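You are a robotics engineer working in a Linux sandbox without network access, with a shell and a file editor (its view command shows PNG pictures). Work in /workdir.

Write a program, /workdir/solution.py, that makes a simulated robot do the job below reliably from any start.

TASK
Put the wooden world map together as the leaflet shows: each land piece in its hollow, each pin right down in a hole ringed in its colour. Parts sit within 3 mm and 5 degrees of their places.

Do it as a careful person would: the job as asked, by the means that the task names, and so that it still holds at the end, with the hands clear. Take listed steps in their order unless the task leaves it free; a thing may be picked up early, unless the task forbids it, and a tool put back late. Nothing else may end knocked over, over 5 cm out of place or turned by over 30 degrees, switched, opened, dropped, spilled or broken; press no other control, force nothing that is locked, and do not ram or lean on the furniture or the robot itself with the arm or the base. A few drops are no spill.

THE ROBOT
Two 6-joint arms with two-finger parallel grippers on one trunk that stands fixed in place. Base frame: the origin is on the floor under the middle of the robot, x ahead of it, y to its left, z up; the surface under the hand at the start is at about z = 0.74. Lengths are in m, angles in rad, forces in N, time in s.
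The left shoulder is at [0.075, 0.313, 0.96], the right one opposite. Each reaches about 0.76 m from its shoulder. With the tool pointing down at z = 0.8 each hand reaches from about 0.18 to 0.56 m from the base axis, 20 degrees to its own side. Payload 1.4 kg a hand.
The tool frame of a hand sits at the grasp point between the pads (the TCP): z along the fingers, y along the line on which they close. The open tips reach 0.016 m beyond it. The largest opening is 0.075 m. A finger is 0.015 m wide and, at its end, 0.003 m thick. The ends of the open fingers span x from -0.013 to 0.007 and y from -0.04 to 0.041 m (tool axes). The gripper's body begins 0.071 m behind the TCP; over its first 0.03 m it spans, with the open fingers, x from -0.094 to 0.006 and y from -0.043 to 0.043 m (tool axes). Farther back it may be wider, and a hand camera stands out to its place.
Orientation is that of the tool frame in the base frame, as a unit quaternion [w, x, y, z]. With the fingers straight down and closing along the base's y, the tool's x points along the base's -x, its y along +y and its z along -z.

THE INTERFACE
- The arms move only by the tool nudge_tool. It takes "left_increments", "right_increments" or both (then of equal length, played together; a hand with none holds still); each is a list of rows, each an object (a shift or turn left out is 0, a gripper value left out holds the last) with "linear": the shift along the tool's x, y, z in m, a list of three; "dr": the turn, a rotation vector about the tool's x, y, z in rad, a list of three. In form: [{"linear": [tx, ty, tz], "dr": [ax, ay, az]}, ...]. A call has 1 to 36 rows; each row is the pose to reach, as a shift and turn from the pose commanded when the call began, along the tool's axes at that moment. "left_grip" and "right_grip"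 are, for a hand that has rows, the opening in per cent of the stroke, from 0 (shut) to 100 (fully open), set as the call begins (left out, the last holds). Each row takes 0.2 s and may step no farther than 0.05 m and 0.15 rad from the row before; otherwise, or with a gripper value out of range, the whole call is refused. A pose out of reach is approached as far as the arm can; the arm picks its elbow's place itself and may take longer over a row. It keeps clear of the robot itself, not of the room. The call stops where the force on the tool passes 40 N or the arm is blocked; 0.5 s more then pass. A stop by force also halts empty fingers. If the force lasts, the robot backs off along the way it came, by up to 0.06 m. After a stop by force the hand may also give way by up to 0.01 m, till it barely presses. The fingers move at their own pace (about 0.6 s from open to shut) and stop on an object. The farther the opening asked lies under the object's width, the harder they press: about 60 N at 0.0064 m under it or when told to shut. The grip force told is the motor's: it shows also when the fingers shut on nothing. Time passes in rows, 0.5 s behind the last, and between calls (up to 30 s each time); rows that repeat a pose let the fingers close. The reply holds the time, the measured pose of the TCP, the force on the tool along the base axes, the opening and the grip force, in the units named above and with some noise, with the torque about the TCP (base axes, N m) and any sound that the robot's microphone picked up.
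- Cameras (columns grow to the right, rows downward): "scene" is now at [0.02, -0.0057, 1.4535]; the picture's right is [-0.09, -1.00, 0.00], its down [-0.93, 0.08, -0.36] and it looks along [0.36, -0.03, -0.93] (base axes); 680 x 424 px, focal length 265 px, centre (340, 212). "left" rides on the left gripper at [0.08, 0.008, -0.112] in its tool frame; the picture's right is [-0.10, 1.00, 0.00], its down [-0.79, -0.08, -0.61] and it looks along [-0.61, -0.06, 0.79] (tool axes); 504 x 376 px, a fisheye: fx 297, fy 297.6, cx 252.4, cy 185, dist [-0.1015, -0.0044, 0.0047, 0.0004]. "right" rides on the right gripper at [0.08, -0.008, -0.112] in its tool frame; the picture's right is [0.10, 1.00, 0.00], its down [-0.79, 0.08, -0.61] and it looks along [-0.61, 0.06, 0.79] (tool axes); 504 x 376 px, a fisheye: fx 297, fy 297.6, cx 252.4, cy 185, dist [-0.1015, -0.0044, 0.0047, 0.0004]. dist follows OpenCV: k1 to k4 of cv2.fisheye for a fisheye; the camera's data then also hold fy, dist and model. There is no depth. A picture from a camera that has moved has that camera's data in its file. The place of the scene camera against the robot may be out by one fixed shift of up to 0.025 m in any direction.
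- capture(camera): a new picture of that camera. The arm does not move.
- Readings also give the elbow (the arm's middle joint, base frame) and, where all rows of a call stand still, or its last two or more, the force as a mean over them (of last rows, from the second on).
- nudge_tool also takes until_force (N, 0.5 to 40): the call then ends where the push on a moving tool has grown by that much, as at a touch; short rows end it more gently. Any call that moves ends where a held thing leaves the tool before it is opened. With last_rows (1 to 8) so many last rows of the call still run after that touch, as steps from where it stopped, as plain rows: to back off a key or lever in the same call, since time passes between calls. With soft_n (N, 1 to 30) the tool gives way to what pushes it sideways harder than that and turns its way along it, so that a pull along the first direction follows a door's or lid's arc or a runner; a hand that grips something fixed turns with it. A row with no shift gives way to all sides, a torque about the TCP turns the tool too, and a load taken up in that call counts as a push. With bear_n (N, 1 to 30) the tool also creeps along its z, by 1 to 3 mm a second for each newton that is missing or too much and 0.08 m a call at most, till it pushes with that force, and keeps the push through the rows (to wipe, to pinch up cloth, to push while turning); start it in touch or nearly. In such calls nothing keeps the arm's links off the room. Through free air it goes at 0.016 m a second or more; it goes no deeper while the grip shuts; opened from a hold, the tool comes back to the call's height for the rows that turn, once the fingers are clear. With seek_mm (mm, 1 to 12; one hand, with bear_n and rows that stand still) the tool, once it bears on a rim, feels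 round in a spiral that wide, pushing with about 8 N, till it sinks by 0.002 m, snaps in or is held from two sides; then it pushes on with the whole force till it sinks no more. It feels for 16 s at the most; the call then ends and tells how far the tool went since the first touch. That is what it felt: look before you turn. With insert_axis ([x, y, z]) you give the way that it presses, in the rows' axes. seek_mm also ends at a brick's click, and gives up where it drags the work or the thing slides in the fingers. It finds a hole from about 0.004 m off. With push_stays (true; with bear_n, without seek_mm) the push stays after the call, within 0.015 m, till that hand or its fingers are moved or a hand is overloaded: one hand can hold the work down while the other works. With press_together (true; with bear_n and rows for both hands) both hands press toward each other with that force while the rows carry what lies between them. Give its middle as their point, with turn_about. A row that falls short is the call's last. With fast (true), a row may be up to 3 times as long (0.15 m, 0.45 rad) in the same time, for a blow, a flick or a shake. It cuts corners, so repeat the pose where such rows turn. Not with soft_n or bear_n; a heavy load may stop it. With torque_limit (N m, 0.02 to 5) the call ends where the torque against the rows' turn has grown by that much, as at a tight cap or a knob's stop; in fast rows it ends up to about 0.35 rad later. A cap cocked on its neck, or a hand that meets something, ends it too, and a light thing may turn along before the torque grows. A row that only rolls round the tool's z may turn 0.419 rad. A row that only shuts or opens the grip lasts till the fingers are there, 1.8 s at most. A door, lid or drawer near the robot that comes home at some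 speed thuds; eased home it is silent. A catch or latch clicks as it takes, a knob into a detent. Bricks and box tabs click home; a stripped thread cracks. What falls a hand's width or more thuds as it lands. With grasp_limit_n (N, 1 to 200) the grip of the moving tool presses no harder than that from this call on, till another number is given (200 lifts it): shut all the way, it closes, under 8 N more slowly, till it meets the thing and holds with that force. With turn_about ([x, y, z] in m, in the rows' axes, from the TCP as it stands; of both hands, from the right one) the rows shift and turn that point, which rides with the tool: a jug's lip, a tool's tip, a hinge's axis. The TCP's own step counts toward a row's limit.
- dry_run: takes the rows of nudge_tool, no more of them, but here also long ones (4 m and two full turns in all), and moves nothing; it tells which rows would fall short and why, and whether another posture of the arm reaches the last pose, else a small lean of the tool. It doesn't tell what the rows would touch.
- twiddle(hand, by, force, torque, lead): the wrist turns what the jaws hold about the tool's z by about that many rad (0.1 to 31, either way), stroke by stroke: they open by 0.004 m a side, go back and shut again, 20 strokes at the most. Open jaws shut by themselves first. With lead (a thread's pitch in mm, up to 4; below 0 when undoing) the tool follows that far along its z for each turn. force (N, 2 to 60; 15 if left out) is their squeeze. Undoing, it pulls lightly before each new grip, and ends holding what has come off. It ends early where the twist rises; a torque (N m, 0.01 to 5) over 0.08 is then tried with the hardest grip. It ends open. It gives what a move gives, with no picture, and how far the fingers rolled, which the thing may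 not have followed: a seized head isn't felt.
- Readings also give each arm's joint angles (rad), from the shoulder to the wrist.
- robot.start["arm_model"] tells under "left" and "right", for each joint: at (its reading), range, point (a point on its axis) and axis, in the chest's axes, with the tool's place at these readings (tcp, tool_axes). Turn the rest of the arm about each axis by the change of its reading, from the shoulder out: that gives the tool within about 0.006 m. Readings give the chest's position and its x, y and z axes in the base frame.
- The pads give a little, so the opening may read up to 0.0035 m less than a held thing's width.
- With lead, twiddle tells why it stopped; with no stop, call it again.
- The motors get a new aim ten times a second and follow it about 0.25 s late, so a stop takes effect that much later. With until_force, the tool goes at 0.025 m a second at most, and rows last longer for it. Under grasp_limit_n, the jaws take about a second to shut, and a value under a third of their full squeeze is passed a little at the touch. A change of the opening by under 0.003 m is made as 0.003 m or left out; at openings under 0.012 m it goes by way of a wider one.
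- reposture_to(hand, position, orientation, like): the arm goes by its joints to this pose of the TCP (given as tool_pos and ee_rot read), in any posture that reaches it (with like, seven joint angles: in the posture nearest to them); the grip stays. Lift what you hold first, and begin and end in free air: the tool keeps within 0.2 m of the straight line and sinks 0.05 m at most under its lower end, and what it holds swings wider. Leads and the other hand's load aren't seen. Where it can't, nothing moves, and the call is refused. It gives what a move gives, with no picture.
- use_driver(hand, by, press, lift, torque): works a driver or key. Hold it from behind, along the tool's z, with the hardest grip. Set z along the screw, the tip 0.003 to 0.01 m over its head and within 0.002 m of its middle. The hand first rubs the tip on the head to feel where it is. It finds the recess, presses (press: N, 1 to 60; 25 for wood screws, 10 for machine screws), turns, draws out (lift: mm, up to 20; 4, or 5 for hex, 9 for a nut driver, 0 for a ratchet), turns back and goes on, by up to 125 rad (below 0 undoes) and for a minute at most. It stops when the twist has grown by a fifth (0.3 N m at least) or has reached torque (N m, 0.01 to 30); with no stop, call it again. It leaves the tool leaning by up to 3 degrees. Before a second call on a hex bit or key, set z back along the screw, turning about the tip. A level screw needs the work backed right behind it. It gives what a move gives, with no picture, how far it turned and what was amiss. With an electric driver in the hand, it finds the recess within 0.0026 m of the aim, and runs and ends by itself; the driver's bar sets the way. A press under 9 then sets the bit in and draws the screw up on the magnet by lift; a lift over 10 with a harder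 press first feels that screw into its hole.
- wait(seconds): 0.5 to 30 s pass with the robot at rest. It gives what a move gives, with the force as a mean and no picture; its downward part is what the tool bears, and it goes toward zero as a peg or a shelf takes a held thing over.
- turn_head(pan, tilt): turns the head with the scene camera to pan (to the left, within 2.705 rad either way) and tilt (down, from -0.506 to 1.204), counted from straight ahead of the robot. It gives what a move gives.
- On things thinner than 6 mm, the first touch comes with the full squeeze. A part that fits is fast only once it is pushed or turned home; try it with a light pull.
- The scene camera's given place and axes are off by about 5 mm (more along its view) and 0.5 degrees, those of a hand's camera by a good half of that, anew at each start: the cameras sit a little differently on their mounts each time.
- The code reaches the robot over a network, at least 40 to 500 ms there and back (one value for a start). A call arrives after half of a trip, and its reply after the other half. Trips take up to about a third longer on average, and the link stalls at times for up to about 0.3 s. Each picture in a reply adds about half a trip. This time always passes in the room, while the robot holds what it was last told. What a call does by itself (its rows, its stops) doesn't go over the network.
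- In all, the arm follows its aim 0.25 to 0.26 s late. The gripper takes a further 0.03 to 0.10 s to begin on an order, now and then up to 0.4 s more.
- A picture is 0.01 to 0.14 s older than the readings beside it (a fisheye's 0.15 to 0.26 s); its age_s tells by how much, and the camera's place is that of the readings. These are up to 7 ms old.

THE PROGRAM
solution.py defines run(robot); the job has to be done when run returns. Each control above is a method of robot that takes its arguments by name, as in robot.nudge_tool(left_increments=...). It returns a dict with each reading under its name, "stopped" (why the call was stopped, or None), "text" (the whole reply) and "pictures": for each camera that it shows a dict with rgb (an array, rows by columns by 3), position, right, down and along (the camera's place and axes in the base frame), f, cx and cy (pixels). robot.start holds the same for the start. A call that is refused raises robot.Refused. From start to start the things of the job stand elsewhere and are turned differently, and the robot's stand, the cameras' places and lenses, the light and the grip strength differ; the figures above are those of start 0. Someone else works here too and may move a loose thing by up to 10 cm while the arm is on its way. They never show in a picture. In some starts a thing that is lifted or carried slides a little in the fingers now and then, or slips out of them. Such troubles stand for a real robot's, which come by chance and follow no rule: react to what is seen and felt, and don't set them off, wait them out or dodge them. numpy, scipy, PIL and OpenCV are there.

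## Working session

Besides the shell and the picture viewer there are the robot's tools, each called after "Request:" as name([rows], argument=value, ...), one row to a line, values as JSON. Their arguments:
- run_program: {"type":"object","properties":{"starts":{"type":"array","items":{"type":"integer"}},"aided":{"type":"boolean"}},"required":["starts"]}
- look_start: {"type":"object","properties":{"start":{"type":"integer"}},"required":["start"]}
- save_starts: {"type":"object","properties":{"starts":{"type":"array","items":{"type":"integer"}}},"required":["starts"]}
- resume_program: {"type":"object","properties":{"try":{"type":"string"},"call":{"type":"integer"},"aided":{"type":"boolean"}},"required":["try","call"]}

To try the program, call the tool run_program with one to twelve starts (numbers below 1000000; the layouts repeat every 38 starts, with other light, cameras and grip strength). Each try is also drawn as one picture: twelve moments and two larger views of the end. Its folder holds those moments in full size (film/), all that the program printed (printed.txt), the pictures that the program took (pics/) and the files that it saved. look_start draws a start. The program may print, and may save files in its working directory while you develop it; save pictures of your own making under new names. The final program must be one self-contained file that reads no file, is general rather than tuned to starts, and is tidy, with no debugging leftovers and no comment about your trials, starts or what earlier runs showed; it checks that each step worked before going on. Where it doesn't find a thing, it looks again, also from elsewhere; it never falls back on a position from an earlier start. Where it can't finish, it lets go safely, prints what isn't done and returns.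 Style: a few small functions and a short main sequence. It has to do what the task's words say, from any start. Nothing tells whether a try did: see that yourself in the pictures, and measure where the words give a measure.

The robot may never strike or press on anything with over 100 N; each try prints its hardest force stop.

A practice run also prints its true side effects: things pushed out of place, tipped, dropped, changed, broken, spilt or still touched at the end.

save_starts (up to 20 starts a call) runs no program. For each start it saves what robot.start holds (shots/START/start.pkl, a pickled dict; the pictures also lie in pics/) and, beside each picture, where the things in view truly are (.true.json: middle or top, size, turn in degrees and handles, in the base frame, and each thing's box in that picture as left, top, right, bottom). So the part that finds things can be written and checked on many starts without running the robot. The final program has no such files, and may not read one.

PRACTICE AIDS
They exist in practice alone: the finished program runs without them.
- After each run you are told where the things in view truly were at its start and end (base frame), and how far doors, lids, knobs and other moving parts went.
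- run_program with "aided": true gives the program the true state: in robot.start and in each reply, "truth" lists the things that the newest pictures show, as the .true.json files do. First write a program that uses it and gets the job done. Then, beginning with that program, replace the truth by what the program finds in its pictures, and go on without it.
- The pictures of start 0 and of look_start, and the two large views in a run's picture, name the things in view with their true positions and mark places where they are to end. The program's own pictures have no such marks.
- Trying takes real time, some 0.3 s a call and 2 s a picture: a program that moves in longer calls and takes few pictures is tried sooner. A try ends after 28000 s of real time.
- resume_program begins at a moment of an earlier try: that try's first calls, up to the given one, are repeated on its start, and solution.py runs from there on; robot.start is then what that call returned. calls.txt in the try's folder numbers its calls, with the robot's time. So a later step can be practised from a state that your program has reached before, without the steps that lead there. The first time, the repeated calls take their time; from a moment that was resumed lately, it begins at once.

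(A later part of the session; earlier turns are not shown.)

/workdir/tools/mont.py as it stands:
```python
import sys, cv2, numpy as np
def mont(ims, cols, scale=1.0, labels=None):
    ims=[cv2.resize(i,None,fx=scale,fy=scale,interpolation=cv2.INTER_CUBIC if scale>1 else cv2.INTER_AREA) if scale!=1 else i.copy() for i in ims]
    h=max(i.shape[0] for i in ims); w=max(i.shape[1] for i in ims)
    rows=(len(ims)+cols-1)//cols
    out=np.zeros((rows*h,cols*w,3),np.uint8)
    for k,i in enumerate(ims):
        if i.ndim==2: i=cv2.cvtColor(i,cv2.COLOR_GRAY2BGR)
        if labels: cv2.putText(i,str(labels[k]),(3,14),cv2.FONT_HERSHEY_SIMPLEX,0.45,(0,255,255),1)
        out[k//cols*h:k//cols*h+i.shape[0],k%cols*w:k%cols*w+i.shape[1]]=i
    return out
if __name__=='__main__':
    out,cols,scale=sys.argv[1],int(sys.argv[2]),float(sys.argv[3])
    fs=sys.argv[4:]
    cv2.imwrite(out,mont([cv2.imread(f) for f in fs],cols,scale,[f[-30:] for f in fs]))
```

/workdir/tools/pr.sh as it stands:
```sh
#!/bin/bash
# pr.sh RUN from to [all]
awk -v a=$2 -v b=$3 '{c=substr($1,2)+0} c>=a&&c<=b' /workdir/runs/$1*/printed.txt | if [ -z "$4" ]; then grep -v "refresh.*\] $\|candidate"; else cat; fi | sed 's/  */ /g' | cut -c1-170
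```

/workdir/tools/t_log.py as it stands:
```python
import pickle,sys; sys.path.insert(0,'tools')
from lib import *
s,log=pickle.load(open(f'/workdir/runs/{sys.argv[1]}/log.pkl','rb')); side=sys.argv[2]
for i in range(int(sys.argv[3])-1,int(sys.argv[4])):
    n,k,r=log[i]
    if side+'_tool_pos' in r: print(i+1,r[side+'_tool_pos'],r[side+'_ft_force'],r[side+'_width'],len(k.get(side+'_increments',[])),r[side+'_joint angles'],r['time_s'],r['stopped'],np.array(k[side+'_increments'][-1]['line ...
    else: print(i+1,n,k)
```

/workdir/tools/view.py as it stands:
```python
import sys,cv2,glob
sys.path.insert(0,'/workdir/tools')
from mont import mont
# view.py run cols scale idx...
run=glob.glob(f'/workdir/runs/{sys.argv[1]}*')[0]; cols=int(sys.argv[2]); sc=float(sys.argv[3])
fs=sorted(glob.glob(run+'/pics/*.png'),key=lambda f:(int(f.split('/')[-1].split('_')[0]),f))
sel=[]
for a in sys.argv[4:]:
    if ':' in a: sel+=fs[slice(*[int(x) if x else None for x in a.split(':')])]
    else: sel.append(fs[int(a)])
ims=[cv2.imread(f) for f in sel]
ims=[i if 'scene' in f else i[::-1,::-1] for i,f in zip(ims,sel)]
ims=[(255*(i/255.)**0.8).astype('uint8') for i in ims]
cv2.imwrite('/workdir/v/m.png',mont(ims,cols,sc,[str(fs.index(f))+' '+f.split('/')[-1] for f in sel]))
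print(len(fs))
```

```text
                                                                                                                                                                                                                                                                                                                                                                                                                                                                                                                                                                                                                                                                                                                                                                                                                                                                                                                                                                                                                                                                                                                                                                                                                                                                                                                                                                                                                                                                                                                                                                                                                                                                                                                                                                                                                                                                                                                                                                                                                                                                                                                                                                                                                                                                                                                                                                                                                                                                    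                                                                                   
real 2620 s, cpu 25 s, setbacks 0 undone []

start 396: the program ran to its end; ended at 1405 s after 576 calls; force stops 0; side effects: none; picture: runs/032_start396/film.png
truly, at the start (base frame, m): map board middle [0.312, -0.049, 0.749], turned -91.0 degrees; north america piece middle [0.199, 0.3, 0.756], turned -81.0 degrees; south america piece middle [0.424, 0.457, 0.747], turned -86.0 degrees; greenland piece middle [0.374, 0.228, 0.747], turned 24.0 degrees; africa piece middle [0.373, -0.349, 0.756], turned -80.0 degrees; europe piece middle [0.463, -0.472, 0.747], turned -38.0 degrees; asia piece middle [0.227, -0.419, 0.756], turned -94.0 degrees; australia piece middle [0.562, -0.356, 0.747], turned 51.0 degrees; blue map pin middle [0.475, 0.377, 0.761], turned -91.0 degrees; green map pin middle [0.474, 0.341, 0.761], turned -91.0 degrees; red map pin middle [0.473, 0.305, 0.761], turned -91.0 degrees; yellow map pin middle [0.472, 0.269, 0.761], turned -91.0 degrees; blue map pin middle [0.511, 0.376, 0.761], turned -91.0 degrees; green map pin middle [0.51, 0.34, 0.761], turned -91.0 degrees; red map pin middle [0.509, 0.304, 0.761], turned -91.0 degrees; yellow map pin middle [0.508, 0.268, 0.761], turned -91.0 degrees
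truly, at the end (base frame, m): map board middle [0.312, -0.049, 0.749], turned -91.0 degrees; north america piece middle [0.353, 0.089, 0.77], turned -92.0 degrees; south america piece middle [0.262, 0.027, 0.761], turned -91.0 degrees; greenland piece middle [0.396, 0.01, 0.761], turned -92.0 degrees; africa piece middle [0.293, -0.062, 0.77], turned -90.0 degrees; europe piece middle [0.37, -0.072, 0.761], turned -91.0 degrees; asia piece middle [0.35, -0.169, 0.77], turned -90.0 degrees; australia piece middle [0.253, -0.198, 0.761], turned -91.0 degrees; blue map pin middle [0.348, 0.06, 0.771], turned -141.0 degrees; green map pin middle [0.274, 0.027, 0.771], turned -151.0 degrees; red map pin middle [0.35, 0.091, 0.771], turned -131.0 degrees; yellow map pin middle [0.267, -0.072, 0.771], turned -150.0 degrees; blue map pin middle [0.254, -0.198, 0.771], turned -171.0 degrees; green map pin middle [0.336, -0.172, 0.771], turned -161.0 degrees; yellow map pin middle [0.33, -0.133, 0.771], turned 110.0 degrees
                                                                                                                                                                                                                                                                                                                                                                                                                                                                                                                                                                                                                                                                                                                                                                                                                                                                                                                                                                                                                                                                                                                                                                                                                                                                                                                                                                                                                     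                                                                                                                                                                                                                                                                                                                                                                                                                                                                                                                                                                                                                                                                                                                                                                                                                                                                                                                                                                                                                                                                                                                                  
real 2760 s, cpu 26 s, setbacks 1 undone []

start 394: the program ran to its end; ended at 1139 s after 519 calls; force stops 0; side effects: none; picture: runs/032_start394/film.png
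truly, at the start (base frame, m): map board middle [0.379, -0.163, 0.749], turned -89.0 degrees; north america piece middle [0.217, 0.201, 0.756], turned -99.0 degrees; south america piece middle [0.381, 0.247, 0.747], turned 103.0 degrees; greenland piece middle [0.364, 0.148, 0.747], turned -70.0 degrees; africa piece middle [0.395, -0.488, 0.756], turned -80.0 degrees; europe piece middle [0.424, -0.617, 0.747], turned -43.0 degrees; asia piece middle [0.266, -0.534, 0.756], turned -84.0 degrees; australia piece middle [0.504, -0.47, 0.747], turned -57.0 degrees; blue map pin middle [0.539, 0.205, 0.761], turned -65.0 degrees; green map pin middle [0.554, 0.172, 0.761], turned -65.0 degrees; red map pin middle [0.569, 0.139, 0.761], turned -65.0 degrees; yellow map pin middle [0.584, 0.107, 0.761], turned -65.0 degrees; blue map pin middle [0.572, 0.22, 0.761], turned -65.0 degrees; green map pin middle [0.587, 0.187, 0.761], turned -65.0 degrees; red map pin middle [0.602, 0.154, 0.761], turned -65.0 degrees; map leaflet middle [0.682, -0.227, 0.873], turned -78.0 degrees
truly, at the end (base frame, m): map board middle [0.379, -0.163, 0.749], turned -89.0 degrees; north america piece middle [0.416, -0.023, 0.77], turned -89.0 degrees; south america piece middle [0.328, -0.09, 0.761], turned -89.0 degrees; greenland piece middle [0.462, -0.102, 0.761], turned -88.0 degrees; africa piece middle [0.361, -0.177, 0.77], turned -89.0 degrees; europe piece middle [0.438, -0.185, 0.761], turned -89.0 degrees; asia piece middle [0.422, -0.282, 0.77], turned -89.0 degrees; australia piece middle [0.326, -0.315, 0.761], turned -89.0 degrees; blue map pin middle [0.327, -0.316, 0.771], turned -120.0 degrees; green map pin middle [0.407, -0.285, 0.771], turned -69.0 degrees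; red map pin middle [0.44, -0.2, 0.771], turned -100.0 degrees; yellow map pin middle [0.401, -0.246, 0.771], turned -110.0 degrees; blue map pin middle [0.412, -0.053, 0.771], turned -109.0 degrees; green map pin middle [0.34, -0.089, 0.771], turned -109.0 degrees; red map pin middle [0.413, -0.022, 0.771], turned -90.0 degrees; yellow map pin middle [0.336, -0.188, 0.771], turned -110.0 degrees
                                                                                                                                                                                                                                                                                                                                                                                                                                                                                                                                                                                                                                                                                                                                                                                                                                                                                                                                                                                                                                                                                                                                                                                                                                                                                                                                                                                                                                                                                                                                                                                                                                                                                                                                                                                                                                                                                                                                                                                                                                                                               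                                                                                                                                                                                                                                                                                                                                                                                                                                                                        
real 2381 s, cpu 30 s, setbacks 0 undone []

start 398: the program ran to its end; ended at 1464 s after 572 calls; force stops 0; side effects: none; picture: runs/032_start398/film.png
truly, at the start (base frame, m): map board middle [0.323, -0.134, 0.749], turned 84.0 degrees; north america piece middle [0.235, 0.252, 0.756], turned -84.0 degrees; south america piece middle [0.364, 0.336, 0.747], turned -24.0 degrees; greenland piece middle [0.336, 0.155, 0.747], turned -59.0 degrees; africa piece middle [0.346, -0.429, 0.756], turned -95.0 degrees; europe piece middle [0.397, -0.536, 0.747], turned -99.0 degrees; asia piece middle [0.172, -0.521, 0.756], turned -93.0 degrees; australia piece middle [0.542, -0.438, 0.747], turned -15.0 degrees; blue map pin middle [0.48, 0.26, 0.761], turned -94.0 degrees; green map pin middle [0.478, 0.224, 0.761], turned -94.0 degrees; red map pin middle [0.475, 0.188, 0.761], turned -94.0 degrees; yellow map pin middle [0.473, 0.152, 0.761], turned -94.0 degrees; blue map pin middle [0.516, 0.258, 0.761], turned -94.0 degrees; green map pin middle [0.514, 0.222, 0.761], turned -94.0 degrees; red map pin middle [0.511, 0.186, 0.761], turned -94.0 degrees; yellow map pin middle [0.508, 0.15, 0.761], turned -94.0 degrees
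truly, at the end (base frame, m): map board middle [0.323, -0.134, 0.749], turned 84.0 degrees; north america piece middle [0.269, -0.267, 0.77], turned 84.0 degrees; south america piece middle [0.366, -0.214, 0.761], turned 84.0 degrees; greenland piece middle [0.234, -0.186, 0.761], turned 84.0 degrees; africa piece middle [0.342, -0.123, 0.77], turned 84.0 degrees; europe piece middle [0.267, -0.106, 0.761], turned 84.0 degrees; asia piece middle [0.295, -0.011, 0.77], turned 84.0 degrees; australia piece middle [0.395, 0.01, 0.761], turned 85.0 degrees; blue map pin middle [0.394, 0.011, 0.771], turned -146.0 degrees; green map pin middle [0.31, -0.009, 0.771], turned -151.0 degrees; red map pin middle [0.268, -0.092, 0.771], turned -145.0 degrees; yellow map pin middle [0.312, -0.048, 0.771], turned -134.0 degrees; blue map pin middle [0.277, -0.238, 0.771], turned -156.0 degrees; green map pin middle [0.353, -0.213, 0.771], turned -144.0 degrees; red map pin middle [0.272, -0.269, 0.771], turned -156.0 degrees; yellow map pin middle [0.368, -0.115, 0.771], turned -25.0 degrees
                                                                                                                                                                                                                                                                                                                                                                                                                                                                                                                                                                                                                                                                                                                                                                                                                                                                                                                                                                                                                                                                                                                                                                                                                                                                                                                                                   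                                                                                                                                                                                                                                                                                                                                                                                                                                                                                                                                                                                                                                                                                                                                                                                                                                                                                                                                                                                                                                                                                                                                                                                                    
real 2772 s, cpu 30 s, setbacks 0 undone []

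start 399: the program ran to its end; ended at 1239 s after 548 calls; force stops 1, the hardest at 54 N; side effects: none; picture: runs/032_start399/film.png
truly, at the start (base frame, m): map board middle [0.316, -0.112, 0.749], turned -93.0 degrees; north america piece middle [0.265, 0.241, 0.756], turned -86.0 degrees; south america piece middle [0.42, 0.315, 0.747], turned -109.0 degrees; greenland piece middle [0.51, 0.084, 0.747], turned 15.0 degrees; africa piece middle [0.378, -0.428, 0.756], turned -97.0 degrees; europe piece middle [0.369, -0.579, 0.747], turned 131.0 degrees; asia piece middle [0.242, -0.466, 0.756], turned -97.0 degrees; australia piece middle [0.499, -0.436, 0.747], turned -24.0 degrees; blue map pin middle [0.564, 0.258, 0.761], turned -91.0 degrees; green map pin middle [0.563, 0.222, 0.761], turned -91.0 degrees; red map pin middle [0.563, 0.186, 0.761], turned -91.0 degrees; yellow map pin middle [0.563, 0.15, 0.761], turned -91.0 degrees; blue map pin middle [0.6, 0.257, 0.761], turned -91.0 degrees; green map pin middle [0.599, 0.221, 0.761], turned -91.0 degrees; red map pin middle [0.599, 0.185, 0.761], turned -91.0 degrees; map leaflet middle [0.723, -0.173, 0.873], turned -74.0 degrees
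truly, at the end (base frame, m): map board middle [0.316, -0.112, 0.749], turned -93.0 degrees; north america piece middle [0.364, 0.023, 0.77], turned -93.0 degrees; south america piece middle [0.271, -0.035, 0.761], turned -94.0 degrees; greenland piece middle [0.403, -0.058, 0.761], turned -93.0 degrees; africa piece middle [0.297, -0.124, 0.77], turned -93.0 degrees; europe piece middle [0.373, -0.137, 0.761], turned -93.0 degrees; asia piece middle [0.351, -0.234, 0.77], turned -93.0 degrees; australia piece middle [0.252, -0.259, 0.761], turned -93.0 degrees; blue map pin middle [0.357, -0.007, 0.771], turned -34.0 degrees; green map pin middle [0.283, -0.036, 0.771], turned -44.0 degrees; red map pin middle [0.361, 0.025, 0.771], turned -12.0 degrees; yellow map pin middle [0.271, -0.133, 0.771], turned -134.0 degrees; blue map pin middle [0.253, -0.26, 0.771], turned -154.0 degrees; green map pin middle [0.336, -0.236, 0.771], turned -143.0 degrees; yellow map pin middle [0.332, -0.197, 0.771], turned -134.0 degrees
                                                                                                                                                                                                                                                                                                                                                                                                                                                                                                                                                                                                                                                                                                                                                                                                                                                                                                                                                                                                                                                                                                                                                                                                                                                                                                                                                                                                              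                                                                                                                                                                                                                                                                                                                                                                                                                                                                                                                                                                                                                                                                                                                                                                                                                                                                                                                                                                                                                                                                                                                                         
real 2463 s, cpu 26 s, setbacks 0 undone []

start 405: the program ran to its end; ended at 1364 s after 638 calls; force stops 0; side effects: none; picture: runs/032_start405/film.png
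truly, at the start (base frame, m): map board middle [0.342, -0.15, 0.749], turned -91.0 degrees; north america piece middle [0.315, 0.185, 0.756], turned -100.0 degrees; south america piece middle [0.39, 0.341, 0.747], turned -103.0 degrees; greenland piece middle [0.565, 0.063, 0.747], turned 125.0 degrees; africa piece middle [0.446, -0.465, 0.756], turned -100.0 degrees; europe piece middle [0.451, -0.655, 0.747], turned -50.0 degrees; asia piece middle [0.28, -0.506, 0.756], turned -101.0 degrees; australia piece middle [0.586, -0.457, 0.747], turned -119.0 degrees; blue map pin middle [0.551, 0.285, 0.761], turned -83.0 degrees; green map pin middle [0.555, 0.25, 0.761], turned -83.0 degrees; red map pin middle [0.559, 0.214, 0.761], turned -83.0 degrees; yellow map pin middle [0.563, 0.178, 0.761], turned -83.0 degrees; blue map pin middle [0.587, 0.29, 0.761], turned -83.0 degrees; green map pin middle [0.591, 0.254, 0.761], turned -83.0 degrees; red map pin middle [0.595, 0.218, 0.761], turned -83.0 degrees; yellow map pin middle [0.599, 0.182, 0.761], turned -83.0 degrees
truly, at the end (base frame, m): map board middle [0.342, -0.15, 0.749], turned -91.0 degrees; north america piece middle [0.383, -0.012, 0.77], turned -91.0 degrees; south america piece middle [0.293, -0.074, 0.761], turned -91.0 degrees; greenland piece middle [0.426, -0.09, 0.761], turned -90.0 degrees; africa piece middle [0.323, -0.162, 0.77], turned -91.0 degrees; europe piece middle [0.399, -0.173, 0.761], turned -91.0 degrees; asia piece middle [0.381, -0.27, 0.77], turned -91.0 degrees; australia piece middle [0.283, -0.299, 0.761], turned -90.0 degrees; blue map pin middle [0.378, -0.041, 0.771], turned -141.0 degrees; green map pin middle [0.305, -0.074, 0.771], turned 138.0 degrees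; red map pin middle [0.379, -0.01, 0.771], turned -30.0 degrees; yellow map pin middle [0.297, -0.173, 0.771], turned -132.0 degrees; blue map pin middle [0.284, -0.299, 0.771], turned -151.0 degrees; green map pin middle [0.366, -0.273, 0.771], turned -140.0 degrees; red map pin middle [0.401, -0.187, 0.771], turned -122.0 degrees; yellow map pin middle [0.361, -0.234, 0.771], turned -134.0 degrees
                                                                                                                                                                                                                                                                                                                                                                                                                                                                                                                                                                                                                                                                                                                                                                                                                                                                                                                                                                                                                                                                                                                                                                                                                                                                                                                                                                                                                                                                                                                                                                                                                                                                                                                                                                                                                                                                                                                                                                                                                                                                            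                                                                                                                                                                                                                                                                                                                                                                                                                                                                           
real 2789 s, cpu 33 s, setbacks 3 undone []

start 406: the program ran to its end; ended at 1496 s after 684 calls; force stops 0; side effects: none; picture: runs/032_start406/film.png
truly, at the start (base frame, m): map board middle [0.312, -0.169, 0.749], turned -89.0 degrees; north america piece middle [0.204, 0.166, 0.756], turned -83.0 degrees; south america piece middle [0.225, 0.302, 0.747], turned 68.0 degrees; greenland piece middle [0.429, 0.116, 0.747], turned -82.0 degrees; africa piece middle [0.389, -0.469, 0.756], turned -90.0 degrees; europe piece middle [0.402, -0.616, 0.747], turned -35.0 degrees; asia piece middle [0.221, -0.523, 0.756], turned -96.0 degrees; australia piece middle [0.511, -0.443, 0.747], turned 175.0 degrees; blue map pin middle [0.393, 0.183, 0.746], turned 57.0 degrees; green map pin middle [0.5, 0.205, 0.761], turned -75.0 degrees; red map pin middle [0.51, 0.171, 0.761], turned -75.0 degrees; yellow map pin middle [0.519, 0.136, 0.761], turned -75.0 degrees; blue map pin middle [0.526, 0.25, 0.761], turned -75.0 degrees; green map pin middle [0.535, 0.215, 0.761], turned -75.0 degrees; pin holder middle [0.523, 0.193, 0.749], turned -75.0 degrees
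truly, at the end (base frame, m): map board middle [0.312, -0.169, 0.749], turned -89.0 degrees; north america piece middle [0.349, -0.029, 0.77], turned -89.0 degrees; south america piece middle [0.261, -0.094, 0.761], turned -89.0 degrees; greenland piece middle [0.394, -0.108, 0.761], turned -89.0 degrees; africa piece middle [0.293, -0.182, 0.77], turned -89.0 degrees; europe piece middle [0.371, -0.191, 0.761], turned -89.0 degrees; asia piece middle [0.355, -0.288, 0.77], turned -89.0 degrees; australia piece middle [0.258, -0.32, 0.761], turned -89.0 degrees; blue map pin middle [0.345, -0.059, 0.771], turned -8.0 degrees; green map pin middle [0.274, -0.094, 0.771], turned -159.0 degrees; red map pin middle [0.346, -0.028, 0.771], turned -150.0 degrees; yellow map pin middle [0.268, -0.193, 0.771], turned -120.0 degrees; blue map pin middle [0.259, -0.321, 0.771], turned -150.0 degrees; green map pin middle [0.34, -0.291, 0.771], turned -129.0 degrees; red map pin middle [0.372, -0.205, 0.771], turned -118.0 degrees; yellow map pin middle [0.334, -0.252, 0.771], turned -119.0 degrees
                                                                                                                                                                                                                                                                                                                                                                                                                                                                                                                                                                                                                                                                                                                                                                                                                                                                                                                                                                                                                                                                                                                                                                                                                                                                                                                                          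                                                                                                                                                                                                                                                                                                                                                                                                                                                                                                                                                                                                                                                                                                                                                                                                                                                                                                                                                                                                                                                                                                                                                                                                             
real 2916 s, cpu 41 s, setbacks 2 undone []

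start 391: the program ran to its end; ended at 1235 s after 590 calls; force stops 0; side effects: none; picture: runs/032_start391/film.png
truly, at the start (base frame, m): map board middle [0.338, -0.024, 0.749], turned 89.0 degrees; north america piece middle [0.263, 0.328, 0.756], turned -83.0 degrees; south america piece middle [0.416, 0.386, 0.747], turned -116.0 degrees; greenland piece middle [0.395, 0.269, 0.747], turned 121.0 degrees; africa piece middle [0.425, -0.333, 0.756], turned -91.0 degrees; europe piece middle [0.518, -0.503, 0.747], turned 142.0 degrees; asia piece middle [0.275, -0.388, 0.756], turned -92.0 degrees; australia piece middle [0.556, -0.4, 0.747], turned 126.0 degrees; blue map pin middle [0.524, 0.282, 0.761], turned -73.0 degrees; green map pin middle [0.535, 0.247, 0.761], turned -73.0 degrees; red map pin middle [0.546, 0.213, 0.761], turned -73.0 degrees; yellow map pin middle [0.557, 0.179, 0.761], turned -73.0 degrees; blue map pin middle [0.559, 0.292, 0.761], turned -73.0 degrees; green map pin middle [0.57, 0.258, 0.761], turned -73.0 degrees; red map pin middle [0.58, 0.224, 0.761], turned -73.0 degrees; yellow map pin middle [0.591, 0.189, 0.761], turned -73.0 degrees
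truly, at the end (base frame, m): map board middle [0.338, -0.024, 0.749], turned 89.0 degrees; north america piece middle [0.295, -0.162, 0.77], turned 89.0 degrees; south america piece middle [0.386, -0.101, 0.761], turned 89.0 degrees; greenland piece middle [0.254, -0.083, 0.761], turned 89.0 degrees; africa piece middle [0.356, -0.012, 0.77], turned 89.0 degrees; europe piece middle [0.279, -0.001, 0.761], turned 89.0 degrees; asia piece middle [0.299, 0.096, 0.77], turned 89.0 degrees; australia piece middle [0.397, 0.126, 0.761], turned 89.0 degrees; blue map pin middle [0.396, 0.126, 0.771], turned -84.0 degrees; green map pin middle [0.313, 0.099, 0.771], turned -61.0 degrees; red map pin middle [0.278, 0.013, 0.771], turned -63.0 degrees; yellow map pin middle [0.382, -0.001, 0.771], turned 145.0 degrees; green map pin middle [0.374, -0.101, 0.771], turned -133.0 degrees; yellow map pin middle [0.319, 0.06, 0.771], turned -101.0 degrees
                                                                                                                                                                                                                                                                                                                                                                                                                                                                                                                                                                                                                                                                                                                                                                                                                                                                                                                                                                                                                                                                                                                                                                                                                                                                                                                                                                                                                                                                                              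                                                                                                                                                                                                                                                                                                                                                                                                                                                                                                                                                                                                                                                                                                                                                                                                                                                                                                                                                                                                                                                         
real 2429 s, cpu 26 s, setbacks 1 undone []
```

```bash
cd /workdir; python tools/rep.py 032
```

```text
== 032_start390 real 2336 s, cpu 27 s, setbacks 1 undone []
   [109] STOPPED stopped in row 9 (left hand): the held thing left the tool; the commanded pose is now the measured one
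   [109 p41 t244] SETBACK the left arm stopped: stopped in row 9 (left hand): the held thing left the tool; the commanded pose is now the measured one
   [110 p41 t247] RESYNC 2.9 True
   inserts 220562233030303030303030 surveys 2
   pieces 0.4/0/1 0.5/0/0 0.6/0/0 0.8/0/0 0.9/0/1 0.7/0/0 0.7/0/0
   pins 0/t0 0/t0 0/t0 0/t0 0/t0 0/t0 0/t0 0/t0
== 032_start391 real 2429 s, cpu 26 s, setbacks 1 undone []
   [162] STOPPED stopped in row 8 (right hand): the held thing left the tool; the commanded pose is now the measured one
   [162 p57 t364] SETBACK the right arm stopped: stopped in row 8 (right hand): the held thing left the tool; the commanded pose is now the measured o
   [163 p57 t368] RESYNC 4.4 True
   [425 p125 t916] RESYNC 11.0 False
   inserts 222202424050504060303030 surveys 2
   pieces 0.4/0/0 1.6/0/0 1.0/0/0 0.6/0/0 1.1/0/0 1.4/0/0 0.7/0/0
   pins 0/t0 0/t0 0/t0 0/t0 0/t0 0/t0 0/t0 0/t0
== 032_start392 real 2620 s, cpu 25 s, setbacks 0 undone []
   inserts 23422233030304030304030 surveys 2
   pieces 1.1/0/1 1.6/0/0 0.6/0/1 0.9/0/0 0.3/0/0 0.3/0/1 1.1/0/0
   pins 0/t0 0/t0 0/t0 0/t0 0/t0 0/t0 0/t0 0/t0
== 032_start394 real 2381 s, cpu 30 s, setbacks 0 undone []
   inserts 23323323030303030303030 surveys 2
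   pieces 1.1/0/1 1.8/0/0 0.3/0/0 0.8/0/0 0.8/0/0 1.0/0/0 0.8/0/0
   pins 0/t0 0/t0 0/t0 0/t0 0/t0 0/t0 0/t0 0/t0
== 032_start396 real 2760 s, cpu 26 s, setbacks 1 undone []
   [92 p38 t240] SHORT out of reach, approached as far as the arm can: row 13
   [92 p38 t240] RESYNC 28.3 True
   [161 p66 t397] SETBACK Australia doesn't go into its hollow
   inserts 223f33434030303030303030 surveys 2
   pieces 0.4/0/1 0.7/0/0 1.3/0/1 0.5/0/0 0.3/0/0 0.3/0/1 0.3/0/1
   pins 0/t0 0/t0 0/t0 0/t0 0/t0 0/t0 0/t0 0/t0
== 032_start398 real 2772 s, cpu 30 s, setbacks 0 undone []
   inserts 202232233030303040303030 surveys 2
   pieces 0.9/0/0 0.5/0/0 1.4/0/0 0.5/0/1 0.4/0/0 1.2/0/0 0.4/0/0
   pins 0/t0 0/t0 0/t0 0/t0 0/t0 0/t0 0/t0 0/t0
== 032_start399 real 2463 s, cpu 26 s, setbacks 0 undone []
   [505] STOPPED stopped in row 11 (left hand): the force on the tool passed its limit at 54 N (the readings are from after the stop); the commanded p
   [509 p154 t1117] RESYNC 9.9 True
   inserts 43234224030303030303030 surveys 2
   pieces 1.9/0/0 1.9/0/1 2.3/0/0 0.3/0/0 0.3/0/0 0.6/0/0 1.3/0/0
   pins 0/t0 0/t0 0/t0 0/t0 0/t0 0/t0 0/t0 0/t0
== 032_start403 real 3258 s, cpu 41 s, setbacks 2 undone []
   [77 p35 t208] SETBACK the Greenland has slipped in the fingers
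   [98 p40 t260] SETBACK the Greenland has slipped in the fingers
   inserts 00223044483040304030306030 surveys 3
   pieces 0.4/0/1 1.1/0/0 1.3/0/0 1.4/0/0 0.9/0/0 1.2/0/0 1.2/0/0
   pins 0/t0 0/t0 0/t0 0/t0 0/t0 0/t0 0/t0 0/t0
== 032_start404 real 2537 s, cpu 33 s, setbacks 2 undone []
   [53 p25 t131] SETBACK the Greenland is no longer where it was
   [66 p28 t148] SETBACK the fingers missed the Greenland
   inserts 00534524330303030304047030 surveys 3
   pieces 1.5/0/0 1.1/0/1 2.0/0/1 2.4/0/0 1.0/0/0 1.0/0/0 0.6/0/1
   pins 0/t0 0/t0 0/t0 0/t0 0/t0 0/t0 0/t0 0/t0
== 032_start405 real 2789 s, cpu 33 s, setbacks 3 undone []
   [156 p55 t342] SETBACK the fingers missed the Australia
   [202 p75 t432] SETBACK Australia doesn't go into its hollow
   [312 p113 t625] SETBACK the Asia doesn't sit right
   inserts 03230f222323030303030303030 surveys 2
   pieces 1.4/0/1 0.5/0/0 1.3/0/0 0.5/0/1 0.9/0/0 0.7/0/0 0.7/0/0
   pins 0/t0 0/t0 0/t0 0/t0 0/t0 0/t0 0/t0 0/t0
== 032_start406 real 2916 s, cpu 41 s, setbacks 2 undone []
   [88] STOPPED stopped in row 7 (left hand): the held thing left the tool; the commanded pose is now the measured one
   [88 p36 t214] SETBACK the left arm stopped: stopped in row 7 (left hand): the held thing left the tool; the commanded pose is now the measured one
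   [89 p36 t217] RESYNC 3.0 True
   [94 p37 t227] SHORT out of reach, approached as far as the arm can: row 10
   [94 p37 t227] RESYNC 24.5 True
   [232 p85 t502] SETBACK Europe doesn't go into its hollow
   inserts 300222f333303030403030034030 surveys 3
   pieces 0.5/0/0 1.1/0/0 0.3/0/0 0.7/0/0 0.8/0/0 0.5/0/0 0.8/0/0
   pins 0/t0 0/t0 0/t0 0/t0 0/t0 0/t0 0/t0 0/t0
== 032_start417 real 2336 s, cpu 28 s, setbacks 1 undone []
   [182 p68 t406] SETBACK the Africa is no longer where it was
   inserts 253320223030303030303030 surveys 2
   pieces 0.7/0/1 1.0/0/0 1.4/0/0 2.5/0/0 0.3/0/1 1.6/0/1 2.1/0/1
   pins 0/t0 0/t0 0/t0 0/t0 0/t0 0/t0 0/t0 0/t0
```

```bash
cd /workdir && tools/pr.sh 032_start399 488 518; python tools/t_log.py 032_start399 left 499 511 | grep -v "capture\|dry_run" | cut -c1-170
```

```text
 [490 p148 t1089] at [-1.35 -0.67 -1.68 -4.16 -1.74 -4.42] [-0.3 0. 0.1]
 [494 p149 t1092] at [-0.04 -0.15 -0.08 1.84 -0.64 -1.7 ] [-0.4 0.3 0.1]
 [495 p149 t1094] width 12.0 10.7
 [501 p152 t1104] INSERT red pin [-0.03 -1.66 17.54] [3.28 0.02 0.01] [0.7 0.7 0.1] T[0.361, 0.024] [0.774, 0.804] t0
 [503 p153 t1108] INSERT red pin [-0.45 -0.2 8.89] [ 3.02 -1.02 -3.97] [0.2 0.6 5.3] T[0.36, 0.025] [0.765, 0.795] t0
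 [505] STOPPED stopped in row 11 (left hand): the force on the tool passed its limit at 54 N (the readings are from after the stop); the commanded pose is now the measure
 [506 p154 t1111] INSERT red pin [-0.16 -0.01 -1.76] pushed T[0.361, 0.025] [0.757, 0.787] t0
 [509 p154 t1117] RESYNC 9.9 True
 [511 p154 t1119] plan red pin right to hole in North America [0.36 0.03] cost 0.47 hold 0 lean 0.15 leeway 0.0
500 [0.3561, 0.0258, 0.8086] [0.7, 0.7, 0.1] 0.0107 8 [0.747, 0.82, 0.0, 1.363, 0.962, 1.576, 0.024] 1103.8 None [ 1.5   0.65 17.01] []
502 [0.3557, 0.0272, 0.7989] [0.2, 0.6, 5.3] 0.0107 16 [0.745, 0.829, 0.0, 1.386, 0.929, 1.576, 0.024] 1107.8 None [ 4.07  1.16 23.11] []
505 [0.3549, 0.0274, 0.7886] [1.9, -0.4, 0.2] 0.0107 15 [0.747, 0.853, 0.0, 1.389, 0.909, 1.58, 0.024] 1111.0 stopped in row 11 (left hand): the force on the tool passed 
507 [0.3559, 0.0267, 0.7882] [1.3, -0.4, 1.1] 0.0107 2 [0.747, 0.853, 0.0, 1.389, 0.906, 1.58, 0.024] 1112.3 None [0. 0. 0.] []
508 [0.3552, 0.0272, 0.7871] [1.2, -0.5, -0.1] 0.0238 4 [0.745, 0.853, 0.0, 1.395, 0.901, 1.576, 0.024] 1113.9 None [0. 0. 0.] []
509 [0.3537, 0.029, 0.8331] [-0.4, 0.0, -0.3] 0.0238 14 [0.745, 0.784, 0.0, 1.326, 1.047, 1.576, 0.021] 1117.4 None [  0.15   0.54 -53.63] []
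510 [0.3537, 0.0291, 0.8327] [-0.2, -0.1, 0.1] 0.0238 0 [0.745, 0.784, 0.0, 1.326, 1.047, 1.576, 0.021] 1118.2 None  []
511 [0.3541, 0.0272, 0.8398] [2.9, -1.9, -0.7] 0.0238 2 [0.747, 0.777, 0.0, 1.311, 1.066, 1.576, 0.023] 1119.2 None [-2.2  -0.31 -9.16] []
```

```bash
cd /workdir && tools/pr.sh 032_start396 112 161 | cut -c1-140; tools/pr.sh 032_start405 140 202 | cut -c1-140;  tools/pr.sh 032_start406 185 232 | cut -c1-140
```

```text
 [114 p46 t282] CHECK North America [-0.12 -0.1 -0.1 ] app 0.2 top 0.2 T[0.354, 0.089] [0.754, 0.786] t0
 [114 p46 t282] BRING Australia hollow cpu 15
 [117 p47 t296] plan Australia right to hollow [ 0.26 -0.19] cost 0.98 hold 72 lean 0.01 leeway 0.0
 [120 p48 t305] at [ 0.97 0.88 -2.84 -1.86 -3.76 3.8 ] [-1.4 0.1 0. ]
 [125 p49 t311] at [-0.21 -0.46 1.15 0.44 2.31 1.93] [-5.1 0. 0.9]
 [126 p49 t313] width 48.1 46.0
 [133 p52 t328] INSERT Australia [-1.07 0.14 7.7 ] [-0.54 -6.4 3.09] [-0.4 -0.2 0.4] T[0.252, -0.198] [0.762, 0.777] t1
 [135 p53 t332] INSERT Australia [-0.18 0.91 3.03] [ 70.39 -48.66 33.02] [-1. -1.2 8.5] T[0.253, -0.198] [0.753, 0.774] t6
 [137 p54 t337] INSERT Australia [0.58 0.19 4.84] [ 67.24 -34.3 -5.47] [-1.6 -2.9 10.5] T[0.254, -0.199] [0.753, 0.776] t8
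 [139 p55 t342] INSERT Australia [2.1 1.59 5.64] [ 15.5 10.29 -39.02] [-0.8 -4. 11.8] T[0.256, -0.198] [0.759, 0.774] t1
 [141 p56 t347] INSERT Australia [0.38 0.02 4.17] [ 29.5 -14.03 8.91] [-0.5 -2.2 10.2] T[0.254, -0.199] [0.756, 0.774] t4
 [143 p57 t352] INSERT Australia [-0.56 -1.05 4.11] [ 8.5 -5.28 -5.75] [ 0.5 -2.2 10. ] T[0.253, -0.2] [0.758, 0.773] t2
 [145 p58 t357] INSERT Australia [ 0.48 -0.11 4.83] [12.97 7.58 0.68] [ 0.5 -3.3 8.9] T[0.254, -0.199] [0.757, 0.774] t2
 [147 p59 t362] INSERT Australia [0.69 0.96 5.09] [ 8.76 19.31 -7.12] [ 0. -2.4 10.4] T[0.254, -0.198] [0.758, 0.773] t1
 [149 p60 t367] INSERT Australia [-0.7 -1.97 5.03] [ 1.14 -1.54 0.23] [ 0.1 -2.3 10.1] T[0.253, -0.201] [0.757, 0.774] t3
 [151 p61 t372] INSERT Australia [ 1.07 -0.25 5.14] [-1.56 10.1 2.83] [-0.6 -4.1 10.9] T[0.254, -0.199] [0.758, 0.774] t1
 [153 p62 t377] INSERT Australia [-0.85 0.92 5.06] [-3.86 18.64 -2.56] [-0.5 -3.2 8.8] T[0.253, -0.198] [0.759, 0.774] t1
 [155 p63 t382] INSERT Australia [-0.45 -1.6 4.95] [-9.27 10.83 3.24] [-1.2 -2.4 8.9] T[0.253, -0.201] [0.758, 0.774] t1
 [157 p64 t387] INSERT Australia [0.77 1.22 5.07] [-10.33 5.25 -5.59] [ 0.7 -2.7 9.5] T[0.254, -0.198] [0.758, 0.774] t1
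 [159 p65 t392] INSERT Australia [-1.25 0.13 5.14] [-14.04 18.22 3.45] [ 0.4 -2. 7.4] T[0.252, -0.199] [0.759, 0.774] t1
 [161 p66 t397] INSERT Australia [ 2.19 -0.19 5.12] [-5.35 20.64 -6.53] [ 0.1 -2.2 8.5] T[0.256, -0.199] [0.759, 0.773] t0
 [161 p66 t397] SETBACK Australia doesn't go into its hollow
 [147 p52 t325] CHECK North America [-0.53 -0.78 -0.07] app 0.7 top -0.1 T[0.383, -0.011] [0.754, 0.786] t0
 [147 p52 t325] BRING Australia hollow cpu 18
 [149 p53 t330] plan Australia right to hollow [ 0.27 -0.31] cost 1.58 hold 538 lean 0.20 leeway 0.0
 [152 p54 t337] at [-0.34 -0.34 -2.57 -0.02 -7.4 -6.64] [-2.2 0.1 0.5]
 [154 p55 t338] at [ 0.36 -0.5 -1.45 -3.54 -2.72 0.03] [ 1.1 -0.1 -0.3]
 [155 p55 t340] width 36.6 0.0
 [156 p55 t342] SETBACK the fingers missed the Australia
 [160 p56 t352] plan Australia right to hollow [ 0.27 -0.31] cost 1.49 hold 9 lean 0.01 leeway 0.0
 [163 p57 t359] at [ 0.03 -0. -1.47 -5.78 -1.27 -0.88] [ 6.6 -3. -1. ]
 [167 p58 t362] at [-0.69 0.32 1. -2.27 3.81 1.03] [ 5.8 -2.8 -1.9]
 [168 p58 t364] width 41.4 40.3
 [174 p61 t375] INSERT Australia [ 0.22 -1.01 7.21] [2.86 1.24 1.63] [-0.1 -1. 0.4] T[0.284, -0.301] [0.762, 0.777] t1
 [176 p62 t378] INSERT Australia [-0.03 -0.04 3.03] [0.4 7.25 1.19] [-4.6 -1.4 14.6] T[0.284, -0.3] [0.757, 0.772] t1
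 [178 p63 t382] INSERT Australia [0.16 1.85 3.67] [ 9.83 18.09 6.22] [-2.3 -2. 14.5] T[0.284, -0.298] [0.757, 0.772] t0
 [180 p64 t387] INSERT Australia [ 1.12 -0.52 4.75] [ 18.65 17.17 -15.41] [-3.4 -3. 17.9] T[0.285, -0.301] [0.759, 0.773] t0
 [182 p65 t391] INSERT Australia [0.05 0.38 3.56] [10.73 11.17 -0.52] [-6.1 -2.3 16.1] T[0.284, -0.3] [0.757, 0.772] t0
 [184 p66 t395] INSERT Australia [-0.79 0.9 3.58] [ 8.23 15.31 3.53] [-5. -1.4 16.9] T[0.283, -0.299] [0.758, 0.772] t0
 [186 p67 t399] INSERT Australia [ 1.44 -0.15 4.81] [12.28 19.54 6.47] [-3.8 -1.2 15.8] T[0.285, -0.3] [0.759, 0.773] t0
 [188 p68 t403] INSERT Australia [-1.11 0.31 3.8 ] [ 0.8 42.26 1.79] [-1.7 -1.8 15.3] T[0.283, -0.3] [0.757, 0.774] t3
 [190 p69 t407] INSERT Australia [-0.49 -1.13 4.1 ] [ 6.75 -7.1 1.22] [-2.2 -0.7 17.4] T[0.284, -0.301] [0.758, 0.773] t1
 [192 p70 t411] INSERT Australia [0.15 0.04 4.09] [ 2.74 12.3 -2.56] [-3.9 -2.3 15.7] T[0.284, -0.3] [0.758, 0.772] t0
 [194 p71 t416] INSERT Australia [-0.58 0.69 3.63] [ 8.54 10.01 -0.96] [-4.2 -2.5 16.3] T[0.283, -0.299] [0.758, 0.772] t0
 [196 p72 t420] INSERT Australia [1.06 0.34 4.94] [11.24 28.16 0.85] [-4.1 -1.1 14.3] T[0.285, -0.3] [0.759, 0.773] t1
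 [198 p73 t424] INSERT Australia [ 0.05 -0.59 3.83] [ 8.88 11.31 -0.16] [-5.3 -2.8 18.1] T[0.284, -0.3] [0.758, 0.772] t0
 [200 p74 t428] INSERT Australia [-1.1 -0.28 4.01] [12.36 33.16 -1.27] [-3.6 -2.8 15.2] T[0.283, -0.3] [0.758, 0.774] t2
 [202 p75 t432] INSERT Australia [ 1.19 -0.07 4.86] [10.09 21.04 2.07] [-3.4 -1.5 15. ] T[0.285, -0.3] [0.759, 0.774] t1
 [202 p75 t432] SETBACK Australia doesn't go into its hollow
 [187 p65 t413] CHECK Australia [-0.36 2.07 0.47] app 1.3 top -0.2 T[0.258, -0.32] [0.754, 0.768] t0
 [187 p65 t413] BRING Europe hollow cpu 24
 [189 p66 t418] plan Europe right to hollow [ 0.37 -0.2 ] cost 0.38 hold 27 lean 0.01 leeway 0.0
 [192 p67 t423] at [ -1.61 1.85 -2.36 -11.04 -14.26 2.78] [ 3.5 -2.8 0.8]
 [197 p68 t428] at [ 1.69 1.88 2.53 -4.71 7.59 -0.14] [-0.4 1.1 -0.1]
 [198 p68 t430] width 45.7 44.7
 [204 p71 t442] INSERT Europe [ 1.72 4.07 10.46] [9.37 7.47 1.17] [0.7 0.1 0.2] T[0.372, -0.187] [0.764, 0.779] t1
 [206 p72 t445] INSERT Europe [0.63 2.95 5.14] [ 9.36 13.69 3.13] [-2.3 -1.1 7.4] T[0.371, -0.189] [0.758, 0.774] t1
 [208 p73 t450] INSERT Europe [0.46 0.52 4.99] [12.65 9.16 4.46] [-0.7 -0.9 5.5] T[0.371, -0.191] [0.758, 0.773] t1
 [210 p74 t454] INSERT Europe [-0.4 0.36 2.93] [ 5. 14.7 3.93] [-2.1 0.2 5.7] T[0.371, -0.192] [0.756, 0.771] t1
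 [212 p75 t458] INSERT Europe [0.67 0.28 5.38] [ 7.59 18.08 -6.23] [-1.4 -1.5 6. ] T[0.372, -0.192] [0.758, 0.774] t1
 [214 p76 t463] INSERT Europe [-0.86 -0.68 5.68] [12.3 14.59 -5.91] [-2.2 -0.2 5.3] T[0.37, -0.193] [0.759, 0.774] t1
 [216 p77 t467] INSERT Europe [ 0.57 -0.42 5.28] [ 5.41 10.11 0.18] [-0.7 -0.6 6. ] T[0.372, -0.192] [0.758, 0.773] t1
 [218 p78 t472] INSERT Europe [-0.54 0.48 3.13] [ 0.77 14.23 2.88] [-1.2 -1.3 5.3] T[0.371, -0.192] [0.756, 0.771] t1
 [220 p79 t476] INSERT Europe [-0.35 -0.78 5.39] [11.84 6.1 2.47] [-1.2 -1.5 5.5] T[0.371, -0.193] [0.758, 0.774] t1
 [222 p80 t480] INSERT Europe [ 0.48 -0.7 5.26] [ 9.99 1.09 -0.52] [-1. -0.3 6.9] T[0.371, -0.192] [0.758, 0.774] t1
 [224 p81 t485] INSERT Europe [-0.24 0.47 3.02] [ 6.78 7.52 -1.86] [-1. -0.4 5.7] T[0.371, -0.191] [0.756, 0.771] t1
 [226 p82 t489] INSERT Europe [0.17 0.2 5.08] [11.07 7.51 2.81] [-1.7 -0.5 8. ] T[0.371, -0.192] [0.758, 0.773] t1
 [228 p83 t493] INSERT Europe [0.16 0.26 4.99] [11.03 5.77 0.94] [-2.3 -0.1 6.9] T[0.371, -0.191] [0.758, 0.773] t1
 [230 p84 t498] INSERT Europe [-0.39 0.21 2.87] [10.13 6.86 1.18] [-0.7 -1.1 4.7] T[0.371, -0.192] [0.756, 0.771] t1
 [232 p85 t502] INSERT Europe [1.39 0.47 5.32] [12.97 14.92 1.24] [-1.1 0.3 7. ] T[0.372, -0.191] [0.758, 0.774] t1
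 [232 p85 t502] SETBACK Europe doesn't go into its hollow
```

```bash
cd /workdir && python tools/t_over.py "Australia" 90 032_start405:168:176 032_start396:126:141 2>&1 | tail -3; cat tools/t_over.py | head -30; cat tools/lib.py
```

```text
"""t_over.py thing box RUN:call:call ...  overlay of the expected (unrefreshed) model"""
import sys,re; sys.path.insert(0,'/workdir/tools')
from lib import *
ims=[]; box=int(sys.argv[2])
for spec in sys.argv[3:]:
    run,*cs=spec.split(':')
    for c,w,v,T,a in moments(run,set(map(int,cs))):
        ths=[t for t in w.things() if any(t.name.startswith(n) for n in sys.argv[1].rstrip('+').split(','))]
        if sys.argv[1].endswith('+'): [w.refresh(v,t) for t in ths]
        ims.append(draw(v,[(t,t.pose) for t in ths],box=box,sc=max(1,250//box) if box else 1))
cv2.imwrite('/workdir/v/m.png',np.hstack(ims))
import glob,pickle,sys,json
for _f in sorted(glob.glob('/workdir/src/[a-z]_*.py')): exec(compile(open(_f).read(),_f,'exec'))
np.set_printoptions(precision=2, suppress=True, linewidth=220)
def note(*a): print('   ',*a)
def load_pic(png):
    d=json.load(open(png[:-4]+'.json')); d['rgb']=cv2.imread(png)[...,::-1].copy(); return d
def truth_of(start):
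    out={}
    for f in glob.glob(f'/workdir/shots/{start%38}/pics/*.true.json'):
        d=json.load(open(f))
        for t in [v for v in d.values() if isinstance(v,list)][0]: out[(t['name'],tuple(t['centre']))]=t
    return list(out.values())
NAMES={'Greenland':'greenland piece','South America':'south america piece','North America':'north america piece','Australia':'australia piece','Europe':'europe piece','Africa':'africa piece','Asia':'asia piece','board':'map board'}
def tpose(t): return shift(t['centre'][0],t['centre'][1],t['foot_top_z'][0])@turn('z',np.radians(t['yaw']))
def tw(a,b): return to_twist(inv(a)@b)*1000
class _R: pass
def pics_of(run): return sorted(glob.glob(f'/workdir/runs/{run}/pics/*.png'),key=lambda f:(int(f.split('/')[-1].split('_')[0]),f))
def truth(p): return ''
def moments(run,calls=None):
    """yields (call, work, view, truth list, arm) for each picture of a run, with the state as it was when it was taken"""
    start,log=pickle.load(open(f'/workdir/runs/{run}/log.pkl','rb')); states=pickle.load(open(f'/workdir/runs/{run}/states.pkl','rb'))
    r=_R(); r.start=start; w=Workplace(r); caps=[i for i,e in enumerate(log) if e[0]=='capture']; fs=pics_of(run)[-len(caps):]
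    things,places=[w.board,w.holder,w.leaflet,*w.pieces,*w.pins],[*(p.hollow for p in w.pieces),*w.holes,*w.holder.holes,*w.arms,None]
    for i,f in zip(caps,fs):
        if i+1 not in states or calls is not None and i+1 not in calls: continue
        st=states[i+1]; cam=log[i][1]['camera']
        for t,(o,k) in zip(things,st['things']): t.offset,t.within=o,places[k]
        for a,d in zip(w.arms,st['arms']): vars(a).update(d)
        vars(w).update(st['work']); pic=dict(log[i][2]['pictures'][cam],rgb=cv2.imread(f)[...,::-1].copy())
        if cam=='scene':
            v=View(pic); v.pose,v.grey=w.head_error@v.pose,v.table_grey(); a=None
        else:
            a=w.arms[cam=='right']; v=View(pic,a.tool@a.mount); v.cover_hand(a.tool,a.opening); v.grey=a.grey
        yield i+1,w,v,log[i][2].get('truth') or [],a
def draw(v,things,box=None,sc=5,**k):
    im=cv2.resize((255*(v.rgb/255.)**0.8).clip(0,255).astype('uint8')[...,::-1],None,fx=sc,fy=sc,interpolation=cv2.INTER_CUBIC)
    for t,pose in things:
        P=v.project(apply(pose,t.edges(apply(inv(pose),v.pose[None,:3,3])[0],**k)[:,:3]))
        for p,b in zip(P,v.sample(v.blind,P[None])[0]): cv2.circle(im,tuple(int(c) for c in (p+.5)*sc),1,(255,0,255) if b else (0,255,0),-1)
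        if isinstance(t,Pin): cv2.circle(im,tuple(int(c) for c in (v.project(apply(pose,t.marks))[0]+.5)*sc),3,(255,255,0),1)
    if box:
        c=np.int32(np.clip(P.mean(0),box,np.array(v.rgb.shape[1::-1])-box)); im=im[(c[1]-box)*sc:(c[1]+box)*sc,(c[0]-box)*sc:(c[0]+box)*sc]
    return im
```

```bash
cd /workdir && python tools/view.py 032_start405 2 1.3 55 56 59 62; cp v/m.png v/m1.png; python tools/view.py 032_start396 2 1.3 50 53 54 57; cp v/m.png v/m2.png
```

```text
201
184
```

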